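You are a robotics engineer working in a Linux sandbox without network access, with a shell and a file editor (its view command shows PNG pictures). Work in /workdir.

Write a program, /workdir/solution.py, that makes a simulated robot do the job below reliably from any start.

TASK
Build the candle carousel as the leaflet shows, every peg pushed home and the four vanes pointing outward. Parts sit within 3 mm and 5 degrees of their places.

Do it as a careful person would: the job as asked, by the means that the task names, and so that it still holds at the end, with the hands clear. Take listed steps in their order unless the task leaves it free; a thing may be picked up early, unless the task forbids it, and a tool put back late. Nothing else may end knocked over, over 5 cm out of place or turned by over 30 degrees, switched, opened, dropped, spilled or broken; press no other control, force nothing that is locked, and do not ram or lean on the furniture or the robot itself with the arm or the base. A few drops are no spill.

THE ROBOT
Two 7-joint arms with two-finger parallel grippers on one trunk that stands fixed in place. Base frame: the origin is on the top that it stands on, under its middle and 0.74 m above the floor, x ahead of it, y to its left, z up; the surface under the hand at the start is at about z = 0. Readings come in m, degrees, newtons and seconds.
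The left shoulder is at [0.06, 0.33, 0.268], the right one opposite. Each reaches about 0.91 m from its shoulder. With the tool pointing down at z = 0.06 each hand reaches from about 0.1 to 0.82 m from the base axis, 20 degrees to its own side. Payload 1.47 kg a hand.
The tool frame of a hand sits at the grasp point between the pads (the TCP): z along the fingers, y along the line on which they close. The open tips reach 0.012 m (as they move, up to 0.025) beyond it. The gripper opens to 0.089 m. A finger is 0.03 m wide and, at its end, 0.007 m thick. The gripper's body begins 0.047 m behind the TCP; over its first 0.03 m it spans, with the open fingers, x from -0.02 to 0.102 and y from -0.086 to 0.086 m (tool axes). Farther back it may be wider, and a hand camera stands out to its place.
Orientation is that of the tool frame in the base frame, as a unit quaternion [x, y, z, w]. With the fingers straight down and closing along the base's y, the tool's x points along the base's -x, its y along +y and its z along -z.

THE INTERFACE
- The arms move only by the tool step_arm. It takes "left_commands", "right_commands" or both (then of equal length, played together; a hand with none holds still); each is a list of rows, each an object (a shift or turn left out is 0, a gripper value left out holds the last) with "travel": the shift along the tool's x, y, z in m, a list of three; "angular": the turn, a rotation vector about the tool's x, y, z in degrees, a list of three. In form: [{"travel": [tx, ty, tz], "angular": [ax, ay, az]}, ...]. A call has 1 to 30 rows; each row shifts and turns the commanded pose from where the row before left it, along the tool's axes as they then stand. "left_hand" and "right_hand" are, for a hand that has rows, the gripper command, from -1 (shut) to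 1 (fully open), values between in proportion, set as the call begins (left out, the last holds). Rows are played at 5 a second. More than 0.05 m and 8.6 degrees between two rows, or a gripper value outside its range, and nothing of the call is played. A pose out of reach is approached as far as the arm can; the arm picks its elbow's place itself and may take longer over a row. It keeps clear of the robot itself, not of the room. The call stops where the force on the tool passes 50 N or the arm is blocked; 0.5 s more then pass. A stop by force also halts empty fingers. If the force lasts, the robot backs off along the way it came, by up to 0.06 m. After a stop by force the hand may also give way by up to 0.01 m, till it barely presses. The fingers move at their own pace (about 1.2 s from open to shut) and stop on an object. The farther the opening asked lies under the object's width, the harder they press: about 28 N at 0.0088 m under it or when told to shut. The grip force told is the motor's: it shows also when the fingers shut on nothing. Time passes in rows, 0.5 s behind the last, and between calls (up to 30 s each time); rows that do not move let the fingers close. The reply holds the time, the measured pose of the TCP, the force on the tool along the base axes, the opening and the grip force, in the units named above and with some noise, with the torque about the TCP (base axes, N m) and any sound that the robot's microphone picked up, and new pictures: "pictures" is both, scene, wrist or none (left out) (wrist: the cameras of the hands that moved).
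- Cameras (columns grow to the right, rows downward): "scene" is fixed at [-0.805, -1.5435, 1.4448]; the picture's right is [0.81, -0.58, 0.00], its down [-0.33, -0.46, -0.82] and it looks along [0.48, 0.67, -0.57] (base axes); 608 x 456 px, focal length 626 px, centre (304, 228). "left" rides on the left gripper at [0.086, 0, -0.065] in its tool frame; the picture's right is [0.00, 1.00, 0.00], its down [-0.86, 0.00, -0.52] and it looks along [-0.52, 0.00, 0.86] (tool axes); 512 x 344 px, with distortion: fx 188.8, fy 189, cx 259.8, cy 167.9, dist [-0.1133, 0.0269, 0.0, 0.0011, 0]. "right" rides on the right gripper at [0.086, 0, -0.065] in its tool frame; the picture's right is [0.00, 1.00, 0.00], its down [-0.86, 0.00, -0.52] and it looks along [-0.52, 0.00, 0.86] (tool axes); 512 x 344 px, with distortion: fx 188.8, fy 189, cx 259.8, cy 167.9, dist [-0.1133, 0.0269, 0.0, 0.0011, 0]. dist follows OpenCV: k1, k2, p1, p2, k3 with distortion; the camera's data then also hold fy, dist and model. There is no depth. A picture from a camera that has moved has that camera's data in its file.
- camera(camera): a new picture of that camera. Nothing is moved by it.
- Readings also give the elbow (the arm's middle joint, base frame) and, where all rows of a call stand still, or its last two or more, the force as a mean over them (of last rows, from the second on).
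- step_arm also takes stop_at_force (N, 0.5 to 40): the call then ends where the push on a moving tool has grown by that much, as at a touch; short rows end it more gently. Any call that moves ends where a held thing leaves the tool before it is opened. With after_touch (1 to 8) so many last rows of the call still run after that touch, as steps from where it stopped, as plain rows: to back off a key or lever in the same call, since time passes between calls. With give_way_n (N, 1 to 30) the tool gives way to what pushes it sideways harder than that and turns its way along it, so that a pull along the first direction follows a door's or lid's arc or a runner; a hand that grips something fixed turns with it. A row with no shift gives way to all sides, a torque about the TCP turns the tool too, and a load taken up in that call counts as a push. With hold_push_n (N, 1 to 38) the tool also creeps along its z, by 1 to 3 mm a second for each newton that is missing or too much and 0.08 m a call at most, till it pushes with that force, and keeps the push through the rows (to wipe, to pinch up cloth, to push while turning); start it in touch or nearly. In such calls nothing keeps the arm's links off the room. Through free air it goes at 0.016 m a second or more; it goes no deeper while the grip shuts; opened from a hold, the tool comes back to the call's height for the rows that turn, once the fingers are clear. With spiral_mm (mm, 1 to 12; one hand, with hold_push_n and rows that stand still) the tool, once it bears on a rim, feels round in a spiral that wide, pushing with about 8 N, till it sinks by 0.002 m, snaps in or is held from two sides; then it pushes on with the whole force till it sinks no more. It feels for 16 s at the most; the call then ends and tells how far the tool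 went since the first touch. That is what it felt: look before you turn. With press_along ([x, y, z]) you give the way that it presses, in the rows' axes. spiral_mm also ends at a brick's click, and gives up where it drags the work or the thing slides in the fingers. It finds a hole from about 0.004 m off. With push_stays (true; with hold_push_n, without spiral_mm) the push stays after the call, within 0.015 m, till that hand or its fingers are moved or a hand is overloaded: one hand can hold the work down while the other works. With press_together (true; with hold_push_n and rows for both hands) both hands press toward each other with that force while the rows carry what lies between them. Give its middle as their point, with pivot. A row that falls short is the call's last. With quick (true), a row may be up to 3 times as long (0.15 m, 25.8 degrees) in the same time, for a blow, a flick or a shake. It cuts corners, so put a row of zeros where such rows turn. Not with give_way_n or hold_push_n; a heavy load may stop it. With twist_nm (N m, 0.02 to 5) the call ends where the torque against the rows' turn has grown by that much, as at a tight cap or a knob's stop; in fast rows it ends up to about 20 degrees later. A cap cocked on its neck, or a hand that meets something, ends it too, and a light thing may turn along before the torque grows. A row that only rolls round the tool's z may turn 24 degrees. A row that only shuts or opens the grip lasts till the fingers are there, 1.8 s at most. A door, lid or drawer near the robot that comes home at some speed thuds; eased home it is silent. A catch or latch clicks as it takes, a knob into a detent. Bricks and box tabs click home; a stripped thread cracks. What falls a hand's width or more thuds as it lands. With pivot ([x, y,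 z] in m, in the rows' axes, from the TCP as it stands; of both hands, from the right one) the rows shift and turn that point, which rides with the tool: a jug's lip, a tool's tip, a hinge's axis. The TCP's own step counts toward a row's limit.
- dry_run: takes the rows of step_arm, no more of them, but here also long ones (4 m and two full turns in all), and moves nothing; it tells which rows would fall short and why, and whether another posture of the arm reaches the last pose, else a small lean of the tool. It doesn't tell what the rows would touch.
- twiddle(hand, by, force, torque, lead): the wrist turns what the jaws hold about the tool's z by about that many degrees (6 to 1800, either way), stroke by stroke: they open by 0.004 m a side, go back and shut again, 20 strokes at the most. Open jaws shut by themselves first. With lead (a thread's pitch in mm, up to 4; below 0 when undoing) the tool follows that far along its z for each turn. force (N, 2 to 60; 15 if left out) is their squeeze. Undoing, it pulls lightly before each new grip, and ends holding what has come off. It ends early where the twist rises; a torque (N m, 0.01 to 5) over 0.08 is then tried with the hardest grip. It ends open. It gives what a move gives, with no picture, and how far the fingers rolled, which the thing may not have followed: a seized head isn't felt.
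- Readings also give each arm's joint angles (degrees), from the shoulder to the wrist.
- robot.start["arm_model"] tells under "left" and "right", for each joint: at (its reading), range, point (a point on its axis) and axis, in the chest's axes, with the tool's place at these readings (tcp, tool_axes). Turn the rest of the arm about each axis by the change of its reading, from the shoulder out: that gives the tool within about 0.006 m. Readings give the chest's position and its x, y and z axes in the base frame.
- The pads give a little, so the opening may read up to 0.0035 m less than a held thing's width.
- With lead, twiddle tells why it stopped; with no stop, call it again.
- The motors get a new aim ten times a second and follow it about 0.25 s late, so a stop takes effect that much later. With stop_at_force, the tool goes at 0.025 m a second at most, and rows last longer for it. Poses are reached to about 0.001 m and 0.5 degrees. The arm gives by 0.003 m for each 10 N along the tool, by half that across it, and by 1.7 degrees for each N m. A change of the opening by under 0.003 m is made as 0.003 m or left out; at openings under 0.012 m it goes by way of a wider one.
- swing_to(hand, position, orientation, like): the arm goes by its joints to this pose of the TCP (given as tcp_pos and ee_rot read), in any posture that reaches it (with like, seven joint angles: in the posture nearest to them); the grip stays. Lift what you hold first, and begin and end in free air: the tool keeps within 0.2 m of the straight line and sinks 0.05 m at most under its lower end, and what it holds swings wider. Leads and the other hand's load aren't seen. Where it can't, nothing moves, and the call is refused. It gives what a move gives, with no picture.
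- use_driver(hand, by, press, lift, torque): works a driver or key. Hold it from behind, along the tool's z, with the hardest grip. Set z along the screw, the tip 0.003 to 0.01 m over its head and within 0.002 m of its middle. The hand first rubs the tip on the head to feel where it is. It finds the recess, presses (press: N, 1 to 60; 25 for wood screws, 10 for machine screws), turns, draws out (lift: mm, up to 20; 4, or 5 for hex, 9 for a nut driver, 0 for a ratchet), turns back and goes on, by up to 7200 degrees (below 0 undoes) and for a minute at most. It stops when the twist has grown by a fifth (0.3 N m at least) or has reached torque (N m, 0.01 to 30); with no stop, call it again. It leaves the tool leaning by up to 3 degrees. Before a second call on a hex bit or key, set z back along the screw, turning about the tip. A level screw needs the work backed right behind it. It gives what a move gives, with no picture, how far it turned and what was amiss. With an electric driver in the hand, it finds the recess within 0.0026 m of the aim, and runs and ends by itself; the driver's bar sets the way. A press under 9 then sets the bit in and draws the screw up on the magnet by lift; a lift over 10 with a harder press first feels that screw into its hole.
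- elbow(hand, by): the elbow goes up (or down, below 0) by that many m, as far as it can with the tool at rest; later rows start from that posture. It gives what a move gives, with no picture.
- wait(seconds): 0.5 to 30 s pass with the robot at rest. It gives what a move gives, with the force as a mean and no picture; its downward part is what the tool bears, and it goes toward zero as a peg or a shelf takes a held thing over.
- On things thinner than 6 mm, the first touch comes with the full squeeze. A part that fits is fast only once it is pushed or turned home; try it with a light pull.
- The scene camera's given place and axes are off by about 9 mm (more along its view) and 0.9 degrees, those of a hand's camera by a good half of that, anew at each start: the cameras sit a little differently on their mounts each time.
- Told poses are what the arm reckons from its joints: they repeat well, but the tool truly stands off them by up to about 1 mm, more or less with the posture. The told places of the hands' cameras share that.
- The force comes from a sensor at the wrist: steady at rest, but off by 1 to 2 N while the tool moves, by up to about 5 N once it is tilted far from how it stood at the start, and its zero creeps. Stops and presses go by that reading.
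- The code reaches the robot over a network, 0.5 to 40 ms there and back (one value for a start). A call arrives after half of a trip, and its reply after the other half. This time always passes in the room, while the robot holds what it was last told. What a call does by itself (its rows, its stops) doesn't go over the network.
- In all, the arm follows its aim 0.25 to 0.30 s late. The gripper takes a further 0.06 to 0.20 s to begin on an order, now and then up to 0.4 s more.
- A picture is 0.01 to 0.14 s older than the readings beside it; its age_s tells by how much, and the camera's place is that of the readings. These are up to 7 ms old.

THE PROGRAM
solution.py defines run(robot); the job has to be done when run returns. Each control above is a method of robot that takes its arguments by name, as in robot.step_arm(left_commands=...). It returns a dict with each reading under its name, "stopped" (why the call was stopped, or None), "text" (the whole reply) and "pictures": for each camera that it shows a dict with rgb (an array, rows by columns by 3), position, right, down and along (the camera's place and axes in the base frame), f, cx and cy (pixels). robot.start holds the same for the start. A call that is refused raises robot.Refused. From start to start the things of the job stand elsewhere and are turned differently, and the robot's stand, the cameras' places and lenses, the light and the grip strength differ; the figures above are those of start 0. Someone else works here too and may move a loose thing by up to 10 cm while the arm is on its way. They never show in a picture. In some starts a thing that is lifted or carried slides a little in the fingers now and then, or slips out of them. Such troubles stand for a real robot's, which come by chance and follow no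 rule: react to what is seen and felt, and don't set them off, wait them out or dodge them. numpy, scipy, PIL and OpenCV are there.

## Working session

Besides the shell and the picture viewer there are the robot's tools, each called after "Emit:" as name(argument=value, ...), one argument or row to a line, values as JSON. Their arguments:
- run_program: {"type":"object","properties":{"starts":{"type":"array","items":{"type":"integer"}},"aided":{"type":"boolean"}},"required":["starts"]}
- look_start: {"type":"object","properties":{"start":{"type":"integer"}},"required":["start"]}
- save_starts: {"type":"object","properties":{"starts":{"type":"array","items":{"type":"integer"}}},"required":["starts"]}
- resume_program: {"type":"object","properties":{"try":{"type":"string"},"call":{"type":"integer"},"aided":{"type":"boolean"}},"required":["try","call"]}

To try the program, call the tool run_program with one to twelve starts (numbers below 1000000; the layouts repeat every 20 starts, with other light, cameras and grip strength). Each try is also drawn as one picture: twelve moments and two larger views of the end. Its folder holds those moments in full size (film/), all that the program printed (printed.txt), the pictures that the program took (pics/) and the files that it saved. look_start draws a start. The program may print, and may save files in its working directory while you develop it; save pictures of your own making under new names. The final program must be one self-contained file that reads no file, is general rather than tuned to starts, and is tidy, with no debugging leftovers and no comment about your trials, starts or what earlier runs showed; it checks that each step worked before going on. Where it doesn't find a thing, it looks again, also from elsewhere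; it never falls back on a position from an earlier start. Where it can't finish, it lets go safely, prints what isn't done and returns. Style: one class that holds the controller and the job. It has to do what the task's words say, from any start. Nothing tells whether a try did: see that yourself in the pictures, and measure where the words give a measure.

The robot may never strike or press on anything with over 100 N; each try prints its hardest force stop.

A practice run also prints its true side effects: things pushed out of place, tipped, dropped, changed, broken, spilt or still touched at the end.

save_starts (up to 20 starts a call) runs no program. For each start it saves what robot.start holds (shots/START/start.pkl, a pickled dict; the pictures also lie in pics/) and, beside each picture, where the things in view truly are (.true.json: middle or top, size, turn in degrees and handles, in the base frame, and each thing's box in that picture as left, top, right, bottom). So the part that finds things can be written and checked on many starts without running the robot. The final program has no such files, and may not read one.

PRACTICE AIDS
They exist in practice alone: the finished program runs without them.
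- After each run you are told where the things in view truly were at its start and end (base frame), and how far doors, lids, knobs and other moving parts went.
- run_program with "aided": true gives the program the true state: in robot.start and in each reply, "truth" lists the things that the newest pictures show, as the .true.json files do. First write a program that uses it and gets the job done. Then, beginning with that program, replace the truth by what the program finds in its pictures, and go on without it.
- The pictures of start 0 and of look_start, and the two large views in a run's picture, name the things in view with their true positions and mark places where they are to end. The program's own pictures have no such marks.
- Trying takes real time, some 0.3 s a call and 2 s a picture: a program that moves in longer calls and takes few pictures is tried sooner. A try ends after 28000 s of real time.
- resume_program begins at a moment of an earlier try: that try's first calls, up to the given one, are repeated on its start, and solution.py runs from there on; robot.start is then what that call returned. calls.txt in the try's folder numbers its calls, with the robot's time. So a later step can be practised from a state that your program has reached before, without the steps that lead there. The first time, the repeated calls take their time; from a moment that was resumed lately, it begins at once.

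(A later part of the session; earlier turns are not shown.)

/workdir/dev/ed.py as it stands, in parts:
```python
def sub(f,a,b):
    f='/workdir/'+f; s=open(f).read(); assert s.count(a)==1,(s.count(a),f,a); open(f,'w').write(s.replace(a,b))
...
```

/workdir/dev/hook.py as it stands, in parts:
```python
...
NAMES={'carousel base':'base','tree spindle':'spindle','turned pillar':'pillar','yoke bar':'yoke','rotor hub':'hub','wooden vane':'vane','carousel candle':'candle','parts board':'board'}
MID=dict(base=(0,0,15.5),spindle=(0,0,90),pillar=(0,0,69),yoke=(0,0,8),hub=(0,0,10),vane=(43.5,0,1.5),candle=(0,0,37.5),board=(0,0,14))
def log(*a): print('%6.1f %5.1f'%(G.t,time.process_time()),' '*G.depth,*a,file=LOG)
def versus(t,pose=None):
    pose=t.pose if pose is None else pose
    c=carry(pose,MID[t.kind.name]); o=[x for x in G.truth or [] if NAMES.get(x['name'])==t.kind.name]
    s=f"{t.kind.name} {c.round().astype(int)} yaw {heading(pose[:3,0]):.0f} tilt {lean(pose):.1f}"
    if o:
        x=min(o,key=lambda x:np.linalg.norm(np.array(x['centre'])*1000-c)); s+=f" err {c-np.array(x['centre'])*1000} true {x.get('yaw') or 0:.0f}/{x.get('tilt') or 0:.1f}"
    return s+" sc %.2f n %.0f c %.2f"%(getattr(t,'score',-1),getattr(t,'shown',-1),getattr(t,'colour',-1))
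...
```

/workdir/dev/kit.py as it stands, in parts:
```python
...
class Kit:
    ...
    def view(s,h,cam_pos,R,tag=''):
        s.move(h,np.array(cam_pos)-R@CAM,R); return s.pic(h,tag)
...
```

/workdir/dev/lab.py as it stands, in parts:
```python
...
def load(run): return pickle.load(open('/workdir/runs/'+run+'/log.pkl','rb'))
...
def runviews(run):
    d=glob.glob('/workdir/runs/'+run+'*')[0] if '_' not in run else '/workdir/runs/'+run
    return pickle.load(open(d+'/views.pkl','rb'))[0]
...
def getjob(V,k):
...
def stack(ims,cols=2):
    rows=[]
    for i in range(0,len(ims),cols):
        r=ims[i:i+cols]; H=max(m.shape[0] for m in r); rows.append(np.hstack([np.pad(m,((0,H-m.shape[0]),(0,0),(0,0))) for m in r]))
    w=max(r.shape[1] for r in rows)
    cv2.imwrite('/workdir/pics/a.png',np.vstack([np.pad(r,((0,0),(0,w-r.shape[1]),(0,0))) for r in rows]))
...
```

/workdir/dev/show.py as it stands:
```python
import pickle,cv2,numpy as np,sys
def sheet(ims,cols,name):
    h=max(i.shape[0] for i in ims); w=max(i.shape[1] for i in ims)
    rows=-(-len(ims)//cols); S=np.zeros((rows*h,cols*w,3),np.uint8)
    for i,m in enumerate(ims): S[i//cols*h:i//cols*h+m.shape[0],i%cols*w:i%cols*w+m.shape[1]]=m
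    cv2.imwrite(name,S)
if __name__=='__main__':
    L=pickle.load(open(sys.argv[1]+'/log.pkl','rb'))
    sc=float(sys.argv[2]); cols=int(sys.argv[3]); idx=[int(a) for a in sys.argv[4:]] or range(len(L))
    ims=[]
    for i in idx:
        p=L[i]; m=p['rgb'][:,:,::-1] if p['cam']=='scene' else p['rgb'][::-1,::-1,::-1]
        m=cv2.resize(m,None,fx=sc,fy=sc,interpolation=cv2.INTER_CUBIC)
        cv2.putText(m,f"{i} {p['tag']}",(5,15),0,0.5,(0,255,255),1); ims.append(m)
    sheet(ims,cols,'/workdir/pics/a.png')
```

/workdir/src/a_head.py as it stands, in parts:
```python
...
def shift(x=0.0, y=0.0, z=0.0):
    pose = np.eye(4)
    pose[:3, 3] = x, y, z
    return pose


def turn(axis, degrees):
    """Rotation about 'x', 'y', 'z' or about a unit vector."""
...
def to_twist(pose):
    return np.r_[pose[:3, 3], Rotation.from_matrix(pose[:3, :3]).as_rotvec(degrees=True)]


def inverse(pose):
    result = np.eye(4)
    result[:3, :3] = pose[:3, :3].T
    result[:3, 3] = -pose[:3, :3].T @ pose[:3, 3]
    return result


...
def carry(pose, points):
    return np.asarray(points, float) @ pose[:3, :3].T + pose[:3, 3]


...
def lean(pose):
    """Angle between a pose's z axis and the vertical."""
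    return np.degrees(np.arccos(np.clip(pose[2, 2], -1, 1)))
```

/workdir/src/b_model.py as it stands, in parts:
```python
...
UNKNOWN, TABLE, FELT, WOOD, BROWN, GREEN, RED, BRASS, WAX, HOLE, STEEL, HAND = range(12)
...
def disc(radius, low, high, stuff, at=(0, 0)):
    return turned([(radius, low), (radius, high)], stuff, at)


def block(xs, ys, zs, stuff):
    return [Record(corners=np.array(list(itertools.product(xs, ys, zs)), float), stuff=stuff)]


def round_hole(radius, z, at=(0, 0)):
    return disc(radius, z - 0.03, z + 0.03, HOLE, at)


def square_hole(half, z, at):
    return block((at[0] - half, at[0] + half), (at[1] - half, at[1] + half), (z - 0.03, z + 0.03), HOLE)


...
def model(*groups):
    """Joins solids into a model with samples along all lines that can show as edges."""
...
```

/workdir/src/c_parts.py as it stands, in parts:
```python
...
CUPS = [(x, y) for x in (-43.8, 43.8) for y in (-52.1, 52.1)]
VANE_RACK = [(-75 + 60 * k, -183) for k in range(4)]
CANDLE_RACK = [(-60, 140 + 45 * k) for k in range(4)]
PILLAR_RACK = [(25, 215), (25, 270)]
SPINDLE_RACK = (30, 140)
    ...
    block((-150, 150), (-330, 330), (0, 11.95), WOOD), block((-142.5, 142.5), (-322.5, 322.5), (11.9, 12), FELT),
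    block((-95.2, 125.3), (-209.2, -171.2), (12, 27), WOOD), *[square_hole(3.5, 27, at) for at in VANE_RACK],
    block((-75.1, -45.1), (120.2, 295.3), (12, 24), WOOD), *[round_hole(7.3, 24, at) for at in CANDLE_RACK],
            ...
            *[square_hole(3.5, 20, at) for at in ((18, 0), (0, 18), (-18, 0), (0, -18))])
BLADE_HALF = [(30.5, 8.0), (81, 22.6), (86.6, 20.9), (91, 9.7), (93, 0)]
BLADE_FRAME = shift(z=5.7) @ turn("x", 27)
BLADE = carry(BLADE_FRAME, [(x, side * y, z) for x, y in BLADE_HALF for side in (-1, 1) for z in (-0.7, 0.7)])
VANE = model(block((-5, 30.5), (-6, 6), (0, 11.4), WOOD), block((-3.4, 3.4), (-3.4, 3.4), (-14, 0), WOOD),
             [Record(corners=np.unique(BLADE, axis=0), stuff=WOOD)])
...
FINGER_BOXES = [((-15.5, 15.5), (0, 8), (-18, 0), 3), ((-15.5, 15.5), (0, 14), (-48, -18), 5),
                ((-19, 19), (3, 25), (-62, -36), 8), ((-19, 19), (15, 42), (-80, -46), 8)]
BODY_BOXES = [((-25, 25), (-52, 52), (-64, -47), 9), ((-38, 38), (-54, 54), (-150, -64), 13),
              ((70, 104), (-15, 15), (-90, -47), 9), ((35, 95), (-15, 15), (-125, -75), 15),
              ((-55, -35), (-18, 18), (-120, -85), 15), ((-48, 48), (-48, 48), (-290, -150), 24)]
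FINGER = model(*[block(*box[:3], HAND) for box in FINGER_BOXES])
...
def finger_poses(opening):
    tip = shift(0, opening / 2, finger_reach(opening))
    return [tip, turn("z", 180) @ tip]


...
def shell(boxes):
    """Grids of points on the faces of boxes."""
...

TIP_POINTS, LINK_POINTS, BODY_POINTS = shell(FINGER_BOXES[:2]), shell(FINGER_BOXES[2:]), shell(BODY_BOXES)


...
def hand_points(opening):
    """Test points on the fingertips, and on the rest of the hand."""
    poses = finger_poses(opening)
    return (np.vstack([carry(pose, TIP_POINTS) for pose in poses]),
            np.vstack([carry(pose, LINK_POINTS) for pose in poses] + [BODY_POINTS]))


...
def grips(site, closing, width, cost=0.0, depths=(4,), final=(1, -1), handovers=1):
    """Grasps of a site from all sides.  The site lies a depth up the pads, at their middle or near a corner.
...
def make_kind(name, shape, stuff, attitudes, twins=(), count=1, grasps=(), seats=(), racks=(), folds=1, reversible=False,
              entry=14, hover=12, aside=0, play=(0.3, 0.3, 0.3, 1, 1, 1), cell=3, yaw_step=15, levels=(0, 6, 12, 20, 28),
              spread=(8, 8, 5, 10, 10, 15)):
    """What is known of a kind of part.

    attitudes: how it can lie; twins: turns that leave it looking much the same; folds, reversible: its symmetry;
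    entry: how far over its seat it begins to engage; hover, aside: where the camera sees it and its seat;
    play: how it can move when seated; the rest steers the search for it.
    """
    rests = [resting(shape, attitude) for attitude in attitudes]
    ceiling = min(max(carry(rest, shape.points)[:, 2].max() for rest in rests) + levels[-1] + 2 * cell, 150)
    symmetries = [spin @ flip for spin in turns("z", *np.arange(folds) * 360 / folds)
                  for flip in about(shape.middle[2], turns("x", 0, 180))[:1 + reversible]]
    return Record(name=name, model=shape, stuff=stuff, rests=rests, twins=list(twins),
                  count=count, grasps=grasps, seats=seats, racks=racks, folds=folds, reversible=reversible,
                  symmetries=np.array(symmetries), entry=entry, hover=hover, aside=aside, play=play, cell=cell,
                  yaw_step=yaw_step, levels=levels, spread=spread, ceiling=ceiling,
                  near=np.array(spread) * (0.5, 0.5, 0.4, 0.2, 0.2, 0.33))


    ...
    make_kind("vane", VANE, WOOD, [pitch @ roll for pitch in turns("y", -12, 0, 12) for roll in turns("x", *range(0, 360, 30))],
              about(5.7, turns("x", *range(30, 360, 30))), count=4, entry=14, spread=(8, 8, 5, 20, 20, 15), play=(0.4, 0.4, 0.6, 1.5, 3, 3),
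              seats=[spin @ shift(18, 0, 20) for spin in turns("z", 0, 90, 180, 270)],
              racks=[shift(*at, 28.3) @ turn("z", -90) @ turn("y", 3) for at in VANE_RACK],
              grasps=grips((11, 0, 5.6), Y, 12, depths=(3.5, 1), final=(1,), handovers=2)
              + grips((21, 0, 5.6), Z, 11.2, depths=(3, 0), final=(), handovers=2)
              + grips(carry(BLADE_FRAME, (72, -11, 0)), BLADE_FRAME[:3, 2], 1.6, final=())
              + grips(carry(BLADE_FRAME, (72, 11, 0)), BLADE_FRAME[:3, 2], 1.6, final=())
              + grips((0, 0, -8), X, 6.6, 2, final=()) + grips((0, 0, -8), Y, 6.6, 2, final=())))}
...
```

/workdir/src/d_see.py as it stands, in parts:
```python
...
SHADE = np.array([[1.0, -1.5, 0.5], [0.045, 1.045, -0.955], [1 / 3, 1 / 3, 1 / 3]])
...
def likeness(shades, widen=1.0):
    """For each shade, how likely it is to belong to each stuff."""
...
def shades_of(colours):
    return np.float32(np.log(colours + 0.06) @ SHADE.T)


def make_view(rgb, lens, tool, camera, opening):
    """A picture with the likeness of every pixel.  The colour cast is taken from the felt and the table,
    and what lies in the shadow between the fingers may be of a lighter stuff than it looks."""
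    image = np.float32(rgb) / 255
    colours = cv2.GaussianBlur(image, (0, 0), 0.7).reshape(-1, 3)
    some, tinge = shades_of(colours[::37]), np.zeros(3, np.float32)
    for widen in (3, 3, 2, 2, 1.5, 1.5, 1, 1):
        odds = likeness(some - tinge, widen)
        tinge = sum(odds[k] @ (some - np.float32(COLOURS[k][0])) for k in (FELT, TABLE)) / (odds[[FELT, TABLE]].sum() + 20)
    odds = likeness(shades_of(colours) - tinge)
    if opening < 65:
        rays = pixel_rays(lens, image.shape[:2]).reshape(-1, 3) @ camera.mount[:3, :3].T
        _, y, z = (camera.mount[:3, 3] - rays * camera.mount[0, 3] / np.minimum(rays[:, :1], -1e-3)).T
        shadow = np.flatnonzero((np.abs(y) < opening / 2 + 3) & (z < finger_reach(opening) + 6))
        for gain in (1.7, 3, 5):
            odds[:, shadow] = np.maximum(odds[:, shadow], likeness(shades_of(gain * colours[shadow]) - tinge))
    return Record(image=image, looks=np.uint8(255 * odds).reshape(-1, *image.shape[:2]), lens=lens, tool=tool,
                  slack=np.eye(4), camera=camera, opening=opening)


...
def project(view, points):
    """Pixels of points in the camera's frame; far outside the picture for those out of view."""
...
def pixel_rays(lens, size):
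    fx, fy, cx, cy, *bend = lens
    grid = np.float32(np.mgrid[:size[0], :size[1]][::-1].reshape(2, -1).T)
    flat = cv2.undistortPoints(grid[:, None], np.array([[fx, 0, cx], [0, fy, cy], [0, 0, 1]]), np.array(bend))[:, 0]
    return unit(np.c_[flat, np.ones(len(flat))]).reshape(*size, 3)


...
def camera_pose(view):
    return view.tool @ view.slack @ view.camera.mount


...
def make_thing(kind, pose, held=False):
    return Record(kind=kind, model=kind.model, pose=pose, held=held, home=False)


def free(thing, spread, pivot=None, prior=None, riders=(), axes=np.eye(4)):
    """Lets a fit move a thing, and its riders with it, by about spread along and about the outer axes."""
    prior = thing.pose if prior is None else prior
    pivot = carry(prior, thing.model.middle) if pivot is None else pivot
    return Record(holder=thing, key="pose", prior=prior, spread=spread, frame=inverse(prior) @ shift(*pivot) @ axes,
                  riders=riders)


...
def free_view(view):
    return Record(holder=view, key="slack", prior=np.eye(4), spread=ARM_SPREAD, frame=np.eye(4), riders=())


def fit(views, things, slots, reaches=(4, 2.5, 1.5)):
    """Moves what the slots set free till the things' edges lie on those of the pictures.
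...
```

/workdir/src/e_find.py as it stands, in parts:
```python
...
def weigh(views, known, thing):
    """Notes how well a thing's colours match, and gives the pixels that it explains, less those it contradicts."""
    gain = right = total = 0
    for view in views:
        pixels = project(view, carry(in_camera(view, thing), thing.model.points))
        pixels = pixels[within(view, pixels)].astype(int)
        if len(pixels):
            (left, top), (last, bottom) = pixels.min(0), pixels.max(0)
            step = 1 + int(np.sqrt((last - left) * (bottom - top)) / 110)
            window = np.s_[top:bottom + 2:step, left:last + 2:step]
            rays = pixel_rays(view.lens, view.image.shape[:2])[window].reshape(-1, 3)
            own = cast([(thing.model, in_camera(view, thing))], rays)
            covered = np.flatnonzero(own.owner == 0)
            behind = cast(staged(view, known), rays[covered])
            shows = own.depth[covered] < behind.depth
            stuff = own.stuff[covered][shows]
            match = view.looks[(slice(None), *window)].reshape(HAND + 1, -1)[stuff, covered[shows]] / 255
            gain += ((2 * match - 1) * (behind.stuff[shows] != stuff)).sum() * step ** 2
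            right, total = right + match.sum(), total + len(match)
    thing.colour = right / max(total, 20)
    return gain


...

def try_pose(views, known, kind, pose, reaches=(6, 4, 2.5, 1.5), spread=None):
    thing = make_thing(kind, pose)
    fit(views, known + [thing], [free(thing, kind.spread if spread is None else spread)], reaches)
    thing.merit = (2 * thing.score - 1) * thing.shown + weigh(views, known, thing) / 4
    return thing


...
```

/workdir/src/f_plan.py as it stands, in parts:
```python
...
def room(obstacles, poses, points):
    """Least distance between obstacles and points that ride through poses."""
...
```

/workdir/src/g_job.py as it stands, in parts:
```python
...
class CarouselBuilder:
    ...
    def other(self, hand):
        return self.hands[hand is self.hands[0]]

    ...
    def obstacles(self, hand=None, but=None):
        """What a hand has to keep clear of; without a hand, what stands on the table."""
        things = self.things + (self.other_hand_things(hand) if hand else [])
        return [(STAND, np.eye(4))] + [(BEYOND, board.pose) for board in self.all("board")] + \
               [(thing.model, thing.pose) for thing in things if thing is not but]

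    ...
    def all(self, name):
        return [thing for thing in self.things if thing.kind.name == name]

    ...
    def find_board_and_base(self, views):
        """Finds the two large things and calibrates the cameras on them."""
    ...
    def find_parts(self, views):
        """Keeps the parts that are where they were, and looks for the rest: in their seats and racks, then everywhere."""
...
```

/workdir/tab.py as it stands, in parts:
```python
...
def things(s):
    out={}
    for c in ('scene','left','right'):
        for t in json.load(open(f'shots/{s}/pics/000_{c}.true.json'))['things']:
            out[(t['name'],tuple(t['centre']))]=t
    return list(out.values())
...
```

```bash
cd /workdir/dev && cat > m7.py <<'E'
# measure rack, holes and vane pieces
from s3 import *
import resource
def piece(m,pose): return Record(kind=None,model=m,pose=pose,held=False,home=False)
PL=model(block((-150, 150), (-330, 330), (0, 11.95), WOOD), block((-142.5, 142.5), (-322.5, 322.5), (11.9, 12), FELT))
RK=model(block((-95.2, 125.3), (-209.2, -171.2), (12, 27), WOOD))
for run in sys.argv[1:]:
    V=runviews(run); n=len(V)
    # last survey
    idx=range(n-8,n); j,h,v=getjob(V,n-1); views=[]
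    for k in idx:
        d=V[k]; rgb=cv2.imdecode(d['png'],1); v=make_view(rgb,d['lens'],d['tool'],j.hands[d['hand']],d['opening']); views.append(v)
    j.find_board_and_base(views); j.find_parts(views)
    B=j.things[0].pose; rest=j.things[1:]
    pl,rk=piece(PL,B),piece(RK,B); hs=[piece(model(square_hole(3.5,27,at)),B) for at in VANE_RACK]
    fit(views,[pl,rk]+hs+rest,[free(rk,(3,3,2,.01,.01,.5))]+[free(x,(3,3,2,.01,.01,.01)) for x in hs],(4,2.5,1.5))
    off=lambda x:(carry(inverse(B)@x.pose,x.model.middle)-x.model.middle).round(1)
    print(run,'rack',off(rk),'holes',*[off(x) for x in hs])
    hub=j.all('hub')[0]; H=hub.pose; out=[]
    for t in j.all('vane'):
        ps=[piece(model(g),t.pose) for g in (block((-5, 12), (-6, 6), (0, 11.4), WOOD),block((12,30.5), (-6, 6), (0, 11.4), WOOD),[Record(corners=np.unique(BLADE, axis=0), stuff=WOOD)])]
        fit(views,[x for x in j.things if x is not t]+ps,[free(ps[0],(3,2,2,.1,.1,.1)),free(ps[2],(3,2,2,1,1,1))],(3,2,1.5))
        o=[(carry(inverse(t.pose)@x.pose,x.model.middle)-x.model.middle) for x in (ps[0],ps[2])]
        loc=inverse(H)@t.pose; out.append(np.r_[np.hypot(*loc[:2,3]),loc[2,3],lean(loc),o[0],o[1]])
    print('   vanes r,z,lean,root,blade',np.mean(out,0).round(1),np.std(out,0).round(1),'rss',resource.getrusage(0).ru_maxrss//1000,flush=True)
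E
timeout 560 python3 m7.py 021_start206 021_start211 021_start214 021_start218 021_start219 021_start201
```

```text
021_start206 rack [ 0.  -0.1  0.6] holes [ 0.  0. -0.] [ 0. -0. -0.] [ 0. -0. -0.] [ 0. -0.  0.]
   vanes r,z,lean,root,blade [17.1 20.5  2.6  0.3 -0.   0.1 -0.4  0.   0.2] [0.2 0.1 0.2 0.1 0.1 0.1 0.3 0.  0.1] rss 188
021_start211 rack [-0.1 -0.   0.8] holes [ 0.  0. -0.] [0. 0. 0.] [0. 0. 0.] [ 0. -0.  0.]
   vanes r,z,lean,root,blade [16.8 21.2  2.9  0.7  0.1  0.2 -0.3 -0.   0.1] [0.5 0.4 1.7 0.3 0.3 0.3 0.2 0.1 0.1] rss 201
021_start214 rack [-0.  -0.   0.4] holes [ 0. -0. -0.] [0. 0. 0.] [-0. -0.  0.] [ 0.3 -2.2  0.4]
   vanes r,z,lean,root,blade [16.9 20.3  2.6  0.6 -0.   0.1 -0.4  0.   0.1] [0.4 0.3 0.7 0.3 0.  0.1 0.4 0.  0.1] rss 210
021_start218 rack [-0.1 -0.   0.6] holes [-0.  0.  0.] [-0.  0.  0.] [ 0. -0.  0.] [0. 0. 0.]
   vanes r,z,lean,root,blade [16.8 20.4  2.6  0.6 -0.   0.1 -0.3  0.1  0. ] [0.7 0.2 0.9 0.2 0.  0.1 0.2 0.1 0.2] rss 210
021_start219 rack [ 0.1 -0.   0.6] holes [-0.  0.  0.] [-0. -0.  0.] [-0.  0.  0.] [-0.  0.  0.]
   vanes r,z,lean,root,blade [16.7 21.2  2.7  0.7  0.  -0.1 -0.3  0.   0.1] [0.5 0.4 0.8 0.4 0.  0.1 0.3 0.1 0.1] rss 210
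021_start201 rack [ 0.1 -0.1  0.6] holes [ 0. -0.  0.] [ 0. -0.  0.] [ 0.  0. -0.] [0. 0. 0.]
   vanes r,z,lean,root,blade [17.  20.6  2.8  0.4 -0.  -0.1 -0.3  0.   0.1] [0.2 0.3 0.4 0.2 0.  0.1 0.2 0.  0. ] rss 213
```

```bash
cd /workdir/dev && cat > m8.py <<'E'
from s3 import *
def piece(m,pose): return Record(kind=None,model=m,pose=pose,held=False,home=False)
PL=model(block((-150, 150), (-330, 330), (0, 11.95), WOOD), block((-142.5, 142.5), (-322.5, 322.5), (11.9, 12), FELT))
RK=model(block((-95.2, 125.3), (-209.2, -171.2), (12, 27.6), WOOD))
HB=model(disc(28.5, 0, 20, RED))
for run in sys.argv[1:]:
    V=runviews(run); j,h,v=getjob(V,9); views=[]
    j,h,v=getjob(V,8)
    for k in range(8):
        d=V[k]; rgb=cv2.imdecode(d['png'],1); v=make_view(rgb,d['lens'],d['tool'],j.hands[d['hand']],d['opening']); views.append(v)
    fit(views,j.things,[free(j.things[0],(1,1,.01,.01,.01,.3)),free(j.things[1],(1,1,.5,.3,.3,1))]+[free_view(v) for v in views],(3,2,1.5))
    B=j.things[0].pose; rest=j.things[1:]
    pl,rk=piece(PL,B),piece(RK,B); hs=[piece(model(square_hole(3.5,27.7,at)),B) for at in VANE_RACK]
    fit(views,[pl,rk]+hs+rest,[free(x,(3,3,.01,.01,.01,.01)) for x in hs],(4,2.5,1.5))
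    off=lambda x,B:(carry(inverse(B)@x.pose,x.model.middle)-x.model.middle).round(1)
    print(run,'holes',*[off(x,B) for x in hs if x.shown>5])
    hub=j.all('hub')[0]; H=hub.pose; hb=piece(HB,H); hs=[piece(model(square_hole(3.5,20.05,at)),H) for at in ((18,0),(0,18),(-18,0),(0,-18))]
    fit(views,[x for x in j.things if x is not hub]+[hb]+hs,[free(x,(3,3,.01,.01,.01,.01)) for x in hs],(3,2,1.5))
    print('   hub holes r',np.mean([np.hypot(*carry(inverse(H)@x.pose,x.model.middle)[:2]) for x in hs]).round(2))
    for t in j.all('vane'):
        ps=[piece(model(g),t.pose) for g in (block((-5, 8), (-6, 6), (0, 11.4), WOOD),block((8,22), (-6, 6), (0, 11.4), WOOD),block((22,30.5), (-6, 6), (0, 11.4), WOOD),[Record(corners=np.unique(BLADE, axis=0), stuff=WOOD)],block((-3.4, 3.4), (-3.4, 3.4), (-14, 0), WOOD))]
        fit(views,[x for x in j.things if x is not t]+ps,[free(ps[k],(2,1,1,.1,.1,.1)) for k in (0,3,4)],(3,2,1.5))
        loc=inverse(B)@t.pose
        print('   vane',loc[:3,3].round(1),'lean %.0f'%lean(loc),'root',off(ps[0],t.pose),'blade',off(ps[3],t.pose),'peg',off(ps[4],t.pose),'%.0f'%ps[4].shown)
E
timeout 560 python3 m8.py 021_start200 021_start211 021_start212 021_start214 021_start218 021_start219 021_start201
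```

```text
021_start200 holes [-0. -2.  0.]
   hub holes r 18.0
   vane [ -14.9 -183.8   29. ] lean 3 root [ 0.4 -0.1  0.1] blade [ 0. -0.  0.] peg [-0.  0.  0.] 0
   vane [  45.2 -183.8   28.6] lean 3 root [ 0.6 -0.1  0.2] blade [0.  0.  0.1] peg [ 0.  0. -0.] 0
   vane [ 105.3 -183.8   28.4] lean 3 root [ 0.6 -0.1  0.2] blade [ 0. -0.  0.] peg [ 0. -0.  0.] 0
   vane [-275.  -188.7    6.4] lean 76 root [ 0.1 -0.   0.1] blade [-0.1  0.1 -0. ] peg [ 0.2  0.  -0.2] 36
021_start211 holes [-0.2 -2.  -0. ]
   hub holes r 18.0
   vane [ -15.4 -184.    28.5] lean 3 root [0.5 0.1 0.1] blade [-0.  -0.1 -0.1] peg [ 0. -0.  0.] 0
   vane [  45.3 -183.9   28.2] lean 3 root [ 0.5 -0.1  0.2] blade [-0.1 -0.  -0.1] peg [-0. -0.  0.] 0
   vane [ 105.7 -183.8   28.3] lean 3 root [ 0.6 -0.3  0.3] blade [-0.1 -0.1 -0. ] peg [-0.  0.  0.] 0
   vane [-126.6 -168.6   18.9] lean 75 root [ 0.4 -0.   0.3] blade [-0.3 -0.1  0. ] peg [ 0.8 -0.3  0.2] 55
021_start212 holes [-0.2 -2.3 -0. ] [-0.  -2.2 -0. ]
   hub holes r 17.96
   vane [  45.2 -183.9   28.2] lean 3 root [ 0.6 -0.   0.1] blade [ 0. -0.  0.] peg [-0. -0.  0.] 0
   vane [ 105.5 -183.8   28.2] lean 2 root [ 0.6 -0.2  0.2] blade [-0.  0.  0.] peg [-0. -0. -0.] 0
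   vane [  27.7 -138.5   18.6] lean 74 root [ 0.7 -0.4  0.3] blade [-0.2 -0.1  0. ] peg [ 0.8  0.  -0.2] 78
   vane [-196.   436.    29.1] lean 47 root [ 0.2  0.  -0. ] blade [-0.2 -0.   0. ] peg [ 0.1  0.  -0. ] 2
021_start214 holes [ 0.  -2.1  0. ] [ 0.1 -2.1  0. ]
   hub holes r 17.95
   vane [  45.2 -183.9   29.1] lean 4 root [ 0.3 -0.1  0.1] blade [ 0.  -0.   0.1] peg [ 0. -0.  0.] 0
   vane [ 105.3 -183.8   28.7] lean 3 root [ 0.6 -0.   0.2] blade [ 0.  0. -0.] peg [-0. -0. -0.] 0
   vane [ -70.2 -106.4   17.6] lean 75 root [ 0.5 -0.2  0.2] blade [-0.2 -0.1  0.1] peg [ 0.7 -0.2  0.2] 62
   vane [-143.1 -193.8   27. ] lean 7 root [0.8 0.2 0.2] blade [-0.3 -0.   0.1] peg [1.1 0.1 0.2] 23
021_start218 holes [-0.2 -1.9 -0. ]
   hub holes r 17.98
   vane [ -15.  -183.7   28.5] lean 3 root [ 0.7 -0.   0.2] blade [ 0.  -0.  -0.1] peg [-0.  0.  0.] 0
   vane [  45.2 -183.8   28.3] lean 3 root [ 0.5 -0.1  0.2] blade [ 0.  0. -0.] peg [-0.  0.  0.] 0
   vane [ 105.5 -183.8   28.5] lean 3 root [ 0.6 -0.1  0.3] blade [-0.  -0.   0.1] peg [ 0. -0.  0.] 0
   vane [-180.1 -231.     5.1] lean 77 root [ 0.3 -0.1  0.4] blade [-0.3 -0.  -0.1] peg [ 0.4 -0.1  0.1] 73
021_start219 holes [-0.  -2.2 -0. ]
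   hub holes r 17.97
   vane [ -15.1 -183.7   28.2] lean 3 root [ 0.6 -0.   0.4] blade [-0.  -0.1  0.2] peg [ 0. -0.  0.] 0
   vane [  45.2 -183.8   28.2] lean 3 root [ 0.4 -0.2  0.2] blade [-0.  -0.   0.1] peg [ 0. -0.  0.] 0
   vane [ 105.4 -183.7   28.3] lean 3 root [ 0.6 -0.2  0.3] blade [-0. -0. -0.] peg [ 0.  0. -0.] 0
   vane [ -67.  -348.2   13.9] lean 169 root [0.4 0.1 0.1] blade [-0.3  0.2 -0.4] peg [ 0.3 -0.   0.1] 43
021_start201 holes [ 0.  -2.1  0. ]
   hub holes r 17.95
   vane [ -14.9 -183.8   29. ] lean 3 root [ 0.3 -0.2  0.1] blade [0.  0.  0.1] peg [-0.  0. -0.] 0
   vane [  45.2 -183.9   28.8] lean 3 root [0.4 0.  0.1] blade [-0.  0.  0.] peg [-0.  0.  0.] 0
   vane [ 105.6 -183.7   28.1] lean 2 root [ 0.7 -0.3  0.2] blade [ 0.  0. -0.] peg [-0. -0.  0.] 0
   vane [-101.1 -264.2   17.8] lean 75 root [-0.  -0.1  0.1] blade [-0.6 -0.3 -0.1] peg [ 0.5 -0.3 -0.1] 58
```

```bash
cd /workdir/dev && cat > m9.py <<'E'
from s3 import *
def piece(m,pose): return Record(kind=None,model=m,pose=pose,held=False,home=False)
PL=model(block((-150, 150), (-330, 330), (0, 11.95), WOOD), block((-142.5, 142.5), (-322.5, 322.5), (11.9, 12), FELT))
G=[(block((-95.2, 125.3), (-209.2, -171.2), (12, 27), WOOD),lambda z:[square_hole(3.5,z,(x,y-2.1)) for x,y in VANE_RACK],27),
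 (block((-75.1, -45.1), (120.2, 295.3), (12, 24), WOOD),lambda z:[round_hole(7.3,z,a) for a in CANDLE_RACK],24),
 (block((10, 40), (195.3, 290.3), (12, 27), WOOD),lambda z:[round_hole(4.3,z,a) for a in PILLAR_RACK],27),
 (disc(20, 12, 27.2, WOOD, SPINDLE_RACK),lambda z:[round_hole(2.8,z,SPINDLE_RACK)],27.2)]
R=[]
for run in sys.argv[1:]:
    V=runviews(run); n=len(V); j,h,v=getjob(V,n-1); views=[]
    for k in range(n-8,n):
        d=V[k]; rgb=cv2.imdecode(d['png'],1); v=make_view(rgb,d['lens'],d['tool'],j.hands[d['hand']],d['opening']); views.append(v)
    j.find_board_and_base(views); B=j.things[0].pose; rest=j.things[1:]; pl=piece(PL,B)
    rk=[piece(model(g[0]),B) for g in G]
    fit(views,[pl]+rk+rest,[free(x,(3,3,2,.01,.01,.01)) for x in rk],(3,2,1.5))
    off=lambda x:(carry(inverse(B)@x.pose,x.model.middle)-x.model.middle)
    row=[off(x) for x in rk]
    for x in rk: x.pose=B@shift(z=-3)
    hs=[piece(model(*g[1](g[2])),B) for g in G]
    fit(views,[pl]+[piece(model(g[0]),B@shift(z=-.5)) for g in G]+hs+rest,[free(x,(3,3,2,.01,.01,.01)) for x in hs],(3,2,1.5))
    R.append(np.c_[row,[off(x) for x in hs]])
print(np.mean(R,0)); print(np.std(R,0))
E
timeout 560 python3 m9.py 021_start206 021_start211 021_start214 021_start218 021_start219 021_start201; grep -h "feed" ../runs/021_start2{06,11,14,18,19,01}/log.txt | sed -E 's/\([^)]*\)//g; s/ +/ /g' | awk '{n=NF-4; printf "%d ",n} END{print ""}'
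```

```text
[[ 0.   -0.05  0.59  0.07 -0.2   0.39]
 [-0.1  -0.    0.67 -0.18  0.35  0.22]
 [ 0.21  0.08  0.35  0.06  0.44  0.17]
 [ 0.02  0.21  0.71 -0.07  0.17 -0.08]]
[[0.09 0.04 0.11 0.08 0.05 0.06]
 [0.07 0.11 0.35 0.07 0.07 0.14]
 [0.12 0.13 0.2  0.05 0.09 0.12]
 [0.12 0.08 0.23 0.13 0.11 0.14]]
1 1 1 1 1 1 1 1 1 1 1 1 1 1 2 1 1 1 1 1 1 4 1 1 1 1 1 1 1 2 1 1 1 1 1 1 1 1 1 1 1 1 1 2 1 1 1 1 1 1 1 1 1 1 1 1 1 1 1 1 1 1 1 1 1 1 1 2 1 1 1 1 1 1 3 1 1 1 1 1 1 1 2 1 1 1 1 1 2 1 
```

```bash
cd /workdir/dev && timeout 100 python3 - <<'E'
from lab import *
V=runviews('021_start209'); ims=[]
j,h,v=getjob(V,56)
def wire(v,h,box,s):
    m=cv2.resize(v.rgb[:,:,::-1],None,fx=s,fy=s,interpolation=cv2.INTER_CUBIC); m=np.uint8(255*(m/255)**.6)
    for pose in finger_poses(v.opening):
        p=project(v,carry(inverse(h.mount)@pose,FINGER.points))
        for q in p: cv2.circle(m,tuple(np.int32(((q+.5)*s-.5))),1,(0,255,255),-1)
    b=np.int32(np.array(box)*s); return m[b[1]:b[3],b[0]:b[2]][::-1,::-1].copy()
ims.append(wire(v,h,(100,190,260,344),3.8))
j2,h2,v2=getjob(V,54); ims.append(wire(v2,h2,(180,150,340,304),3.8))
# the other hand seen from the side in a handover
V2=runviews('021_start211')
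ks=[k for k,d in enumerate(V2) if d['state']['hands'][1-d['hand']]['load'] and not d['state']['hands'][d['hand']]['load']]
j3,h3,v3=getjob(V2,ks[0]); o=j3.other(h3); s=3
m=cv2.resize(v3.rgb[:,:,::-1],None,fx=s,fy=s,interpolation=cv2.INTER_CUBIC); m=np.uint8(255*(m/255)**.6); m0=m.copy()
for pose in finger_poses(o.opening):
    for q in project(v3,carry(inverse(camera_pose(v3))@o.pose@pose,FINGER.points)): cv2.circle(m,tuple(np.int32((q+.5)*s-.5)),1,(0,255,255),-1)
c=np.int32(project(v3,carry(inverse(camera_pose(v3))@o.pose,[(0,0,0)]))[0]*s); a=np.clip(c-300,0,(1536-600,1032-600))
ims+=[x[a[1]:a[1]+600,a[0]:a[0]+600][::-1,::-1].copy() for x in(m0,m)]
stack(ims)
t=[t for t in j.all('vane') if t.pose[0,3]<200][0]; o=[x for x in j.things if x is not t]
seen=try_pose([v],o,t.kind,t.pose,(8,5,3,2,1.5),t.kind.near); P=seen.pose@inverse(t.pose)@v.tool@shift(z=60)
print(t.pose[:3,3],seen.pose[:3,3],to_twist(inverse(t.pose)@seen.pose))
for P in (v.tool@shift(z=60),P):
  tips,body=hand_points(20); print([(round(room([ob],[P],tips),1),round(room([ob],[P],body),1)) for ob in j.obstacles(but=t)[:4]])
E
```

```text
[ 167.42 -155.79   14.46] [ 167.16 -156.57   13.3 ] [ 1.03  0.43 -0.88 -0.63  0.53 -0.47]
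[(np.float64(4.2), np.float64(26.2)), (30.0, 30.0), (np.float64(2.9), np.float64(9.6)), (30.0, 30.0)]
[(np.float64(2.7), np.float64(24.2)), (30.0, 30.0), (np.float64(2.5), np.float64(9.2)), (30.0, 30.0)]
```

View /workdir/pics/a.png

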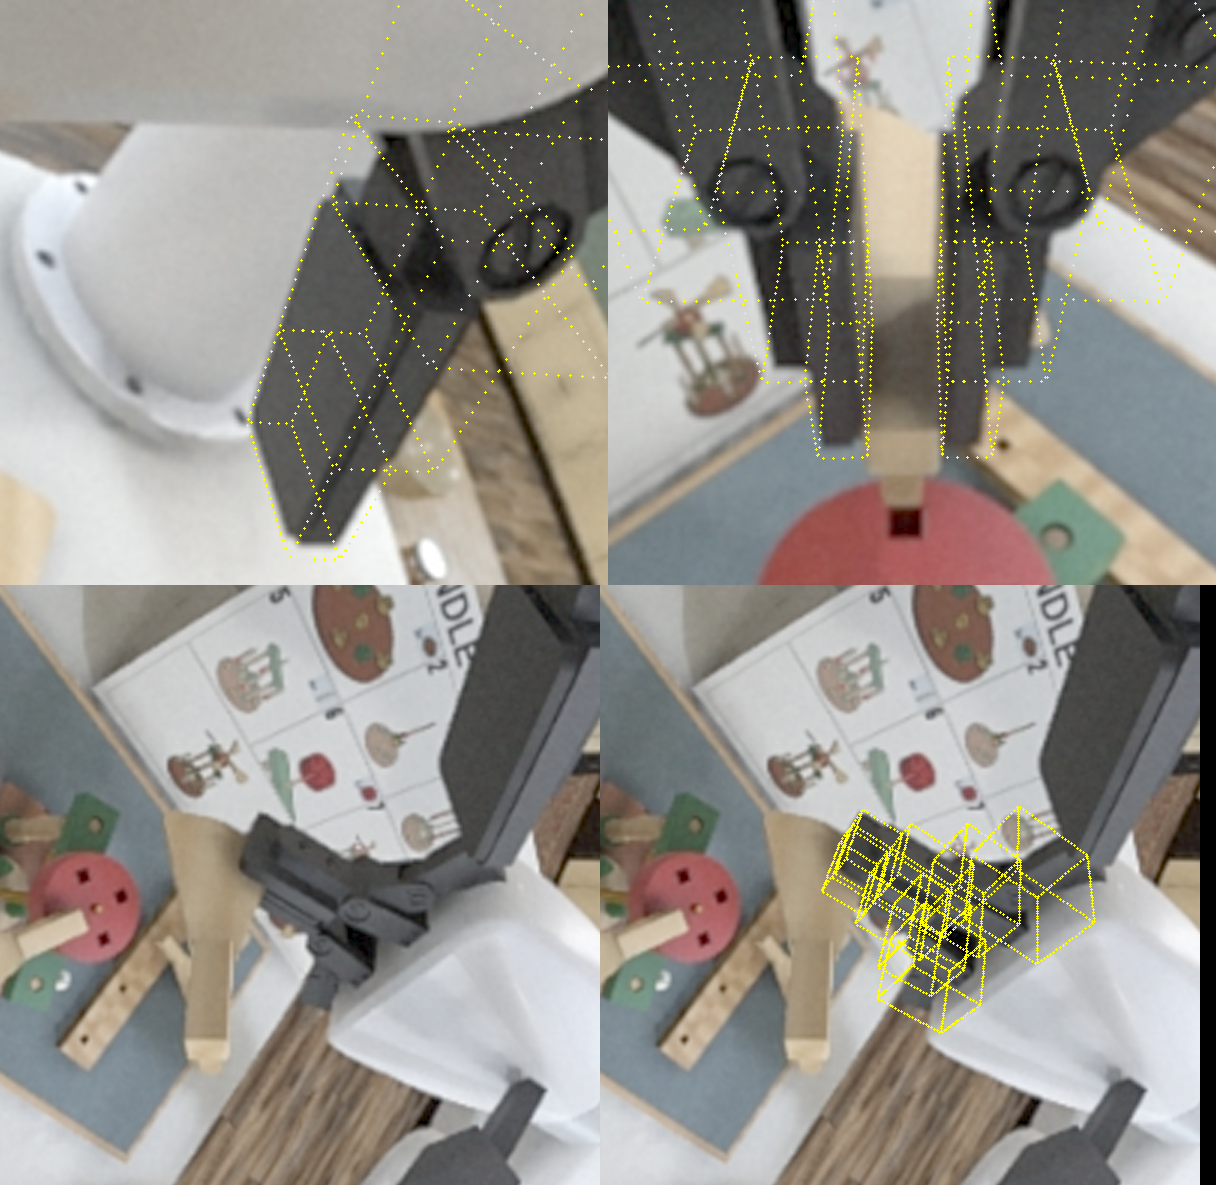

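```bash
cd /workdir/dev && cat ed.py && cp -r ../src ../src_021 && cat > e1.py <<'E'
from ed import *
C='/workdir/src/c_parts.py'; D='/workdir/src/d_see.py'; F='/workdir/src/e_find.py'; P='/workdir/src/f_plan.py'
sub(C,"(-75 + 60 * k, -183)","(-75 + 60 * k, -185.1)")
sub(C,"(-209.2, -171.2), (12, 27), WOOD), *[square_hole(3.5, 27, at)","(-209.2, -171.2), (12, 27.5), WOOD), *[square_hole(3.5, 27.5, at)")
sub(C,"[(30.5, 8.0), (81, 22.6), (86.6, 20.9), (91, 9.7), (93, 0)]","[(29, 8.0), (79.5, 22.6), (85.1, 20.9), (89.5, 9.7), (91.5, 0)]")
sub(C,"block((-5, 30.5), (-6, 6), (0, 11.4), WOOD)","block((-5.9, 29), (-6, 6), (0, 11.4), WOOD)")
sub(C,'''racks=[shift(*at, 28.3) @ turn("z", -90) @ turn("y", 3) for at in VANE_RACK]''','''racks=[shift(*at, 28.7) @ turn("z", -90) @ turn("y", 4) for at in VANE_RACK]''')
sub(C,"play=(0.4, 0.4, 0.6, 1.5, 3, 3)","play=(0.4, 0.4, 0.6, 3, 3, 3)")
sub(C,"(72, -11, 0)","(70.5, -11, 0)"); sub(C,"(72, 11, 0)","(70.5, 11, 0)")
sub(C,"grips((11, 0, 5.6), Y","grips((10, 0, 5.6), Y"); sub(C,"grips((21, 0, 5.6), Z","grips((20, 0, 5.6), Z")
sub(C,'''TIP_POINTS, LINK_POINTS, BODY_POINTS = shell(FINGER_BOXES[:2]), shell(FINGER_BOXES[2:]), shell(BODY_BOXES)
''','''TIP_POINTS, LINK_POINTS = shell(FINGER_BOXES[:2]), shell(FINGER_BOXES[2:])
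# The wrist joint stands out from the hand's axis, to whichever side the arm chooses.
WRIST_POINTS = [carry(turn("z", angle), (radius, 0, z)) for angle in range(0, 360, 15)
                for radius, z in ((72, -200), (100, -207), (122, -247), (100, -287))]
BODY_POINTS = np.vstack([shell(BODY_BOXES), WRIST_POINTS])
''')
sub(C,"near=np.array(spread) * (0.5, 0.5, 0.4, 0.2, 0.2, 0.33)","near=np.array(spread) * (0.5, 0.5, 0.16, 0.2, 0.2, 0.33)")
# glare
sub(D,'''    """A picture with the likeness of every pixel.  The colour cast is taken from the felt and the table,
    and what lies in the shadow between the fingers may be of a lighter stuff than it looks."""''','''    """A picture with the likeness of every pixel.  The colour cast is taken from the felt and the table.

    Paint may be whitened by glare, and what lies in the shadow between the fingers may be lighter than it looks.
    """''')
sub(D,'''    if opening < 65:
''','''    balanced = (colours + 0.06) / np.exp(np.linalg.solve(SHADE, tinge * (1, 1, 0))) - 0.06
    bright = np.flatnonzero(balanced.min(1) > 0.2)
    for share in (0.55, 0.8, 0.93):
        bare = likeness(shades_of(balanced[bright] - share * balanced[bright].min(1, keepdims=True)), 1.3)
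        for paint in (RED, GREEN):
            odds[paint, bright] = np.maximum(odds[paint, bright], bare[paint])
    if opening < 65:
''')
sub(F,'''            right, total = right + match.sum(), total + len(match)
    thing.colour = right / max(total, 20)
''','''            inner = ndimage.binary_erosion((own.owner == 0).reshape(size)).ravel()[covered[shows]] + 0.15
            right, total = right + match @ inner, total + inner.sum()
    thing.colour = right / max(total, 15)
''')
sub(F,'''            rays = pixel_rays(view.lens, view.image.shape[:2])[window].reshape(-1, 3)
''','''            rays = pixel_rays(view.lens, view.image.shape[:2])[window]
            size, rays = rays.shape[:2], rays.reshape(-1, 3)
''')
sub(F,'''def try_pose(views, known, kind, pose, reaches=(6, 4, 2.5, 1.5), spread=None):
    thing = make_thing(kind, pose)
    fit(views, known + [thing], [free(thing, kind.spread if spread is None else spread)], reaches)''','''def try_pose(views, known, kind, pose, reaches=(6, 4, 2.5, 1.5), spread=None, pivot=None):
    thing = make_thing(kind, pose)
    fit(views, known + [thing], [free(thing, kind.spread if spread is None else spread, pivot)], reaches)''')
E
python3 e1.py && sed -i 's/vane=(43.5,0,1.5)/vane=(42.5,0,1.5)/' lab.py hook.py && timeout 200 python3 - <<'E'
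from lab import *
ims=[]
for run,k in (('021_start201',52),('021_start212',68),('021_start214',44),('021_start200',52)):
    V=runviews(run); t0=time.time(); j,h,v=getjob(V,k); print('t',time.time()-t0)
    ims.append(paint(v))
    if h.load:
        t=make_thing(h.load.kind,h.load.pose,True); fit([v],j.things+[t],[free(t,(.5,.5,.5,.5,.5,.5))]); weigh([v],j.things,t); print(t.score,t.colour,t.shown)
    else:
        t=min(j.all('vane'),key=lambda t:np.linalg.norm(carry(t.pose,t.model.middle)-carry(v.tool,(0,0,80)))); o=[x for x in j.things if x is not t]
        r=try_pose([v],o,t.kind,t.pose@shift(1.2),(8,5,3,2,1.5),t.kind.near,carry(v.tool,(0,0,80))); print(versus(r,V[k]['truth']),r.colour)
stack(ims)
E
```

```text
def sub(f,a,b):
    f='/workdir/'+f; s=open(f).read(); assert s.count(a)==1,(s.count(a),f,a); open(f,'w').write(s.replace(a,b))
def between(f,a,b,new):
    f='/workdir/'+f; s=open(f).read(); assert s.count(a)==1,(s.count(a),a); i=s.index(a); j=s.index(b,i+1); open(f,'w').write(s[:i]+new+s[j:])
G='src/g_job.py'Traceback (most recent call last):
  File "/workdir/dev/e1.py", line 3, in <module>
    sub(C,"(-75 + 60 * k, -183)","(-75 + 60 * k, -185.1)")
    ~~~^^^^^^^^^^^^^^^^^^^^^^^^^^^^^^^^^^^^^^^^^^^^^^^^^^^
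  File "/workdir/dev/ed.py", line 2, in sub
    f='/workdir/'+f; s=open(f).read(); assert s.count(a)==1,(s.count(a),f,a); open(f,'w').write(s.replace(a,b))
                       ~~~~^^^
FileNotFoundError: [Errno 2] No such file or directory: '/workdir//workdir/src/c_parts.py'
```

View /workdir/pics/a.png

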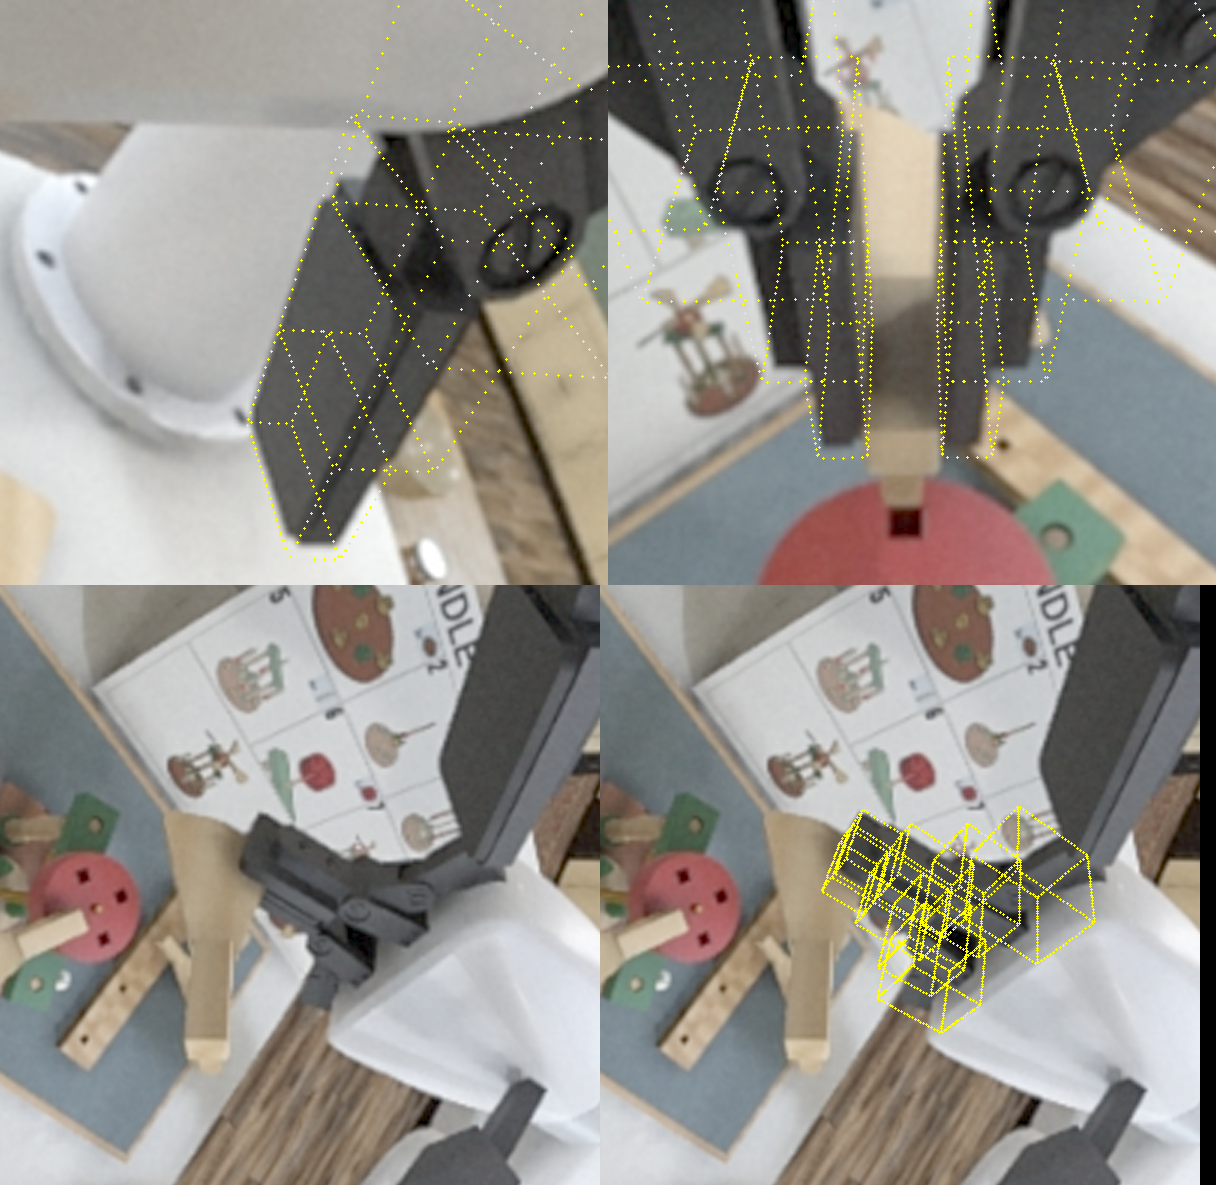

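```bash
cd /workdir/dev && sed -i "s#'/workdir/src#'src#g" e1.py && echo "C='src/c_parts.py'; D='src/d_see.py'; F='src/e_find.py'; P='src/f_plan.py'" >> ed.py && python3 e1.py && sed -i 's/vane=(43.5,0,1.5)/vane=(42.5,0,1.5)/' lab.py hook.py && timeout 200 python3 - <<'E'
from lab import *
ims=[]
for run,k in (('021_start201',52),('021_start212',68),('021_start214',44),('021_start200',52)):
    V=runviews(run); t0=time.time(); j,h,v=getjob(V,k); print('t',time.time()-t0)
    ims.append(paint(v))
    if h.load:
        t=make_thing(h.load.kind,h.load.pose,True); fit([v],j.things+[t],[free(t,(.5,.5,.5,.5,.5,.5))]); weigh([v],j.things,t); print(t.score,t.colour,t.shown)
    else:
        t=min(j.all('vane'),key=lambda t:np.linalg.norm(carry(t.pose,t.model.middle)-carry(v.tool,(0,0,80)))); o=[x for x in j.things if x is not t]
        r=try_pose([v],o,t.kind,t.pose@shift(1.2),(8,5,3,2,1.5),t.kind.near,carry(v.tool,(0,0,80))); print(versus(r,V[k]['truth']),r.colour)
stack(ims)
E
```

```text
t 0.12829828262329102
0.5978552405635962 0.7221269043061377 245.20191735498963
t 0.08935976028442383
vane [ 323. -116.   24.] err [-0.6 -0.6  0.3] yaw -180/-180 tilt 76/77 sc 0.52 n 43 0.7402414571856728
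t 0.0901634693145752
vane [ 261. -139.   24.] err [-2.  -1.2 -0.2] yaw -12/-12 tilt 76/77 sc 0.56 n 108 0.6659547356032216
t 0.09089398384094238
vane [ 395. -252.   26.] err [-0.3  1.1 -0.6] yaw -90/-90 tilt 5/6 sc 0.80 n 82 0.9725283797729614
```

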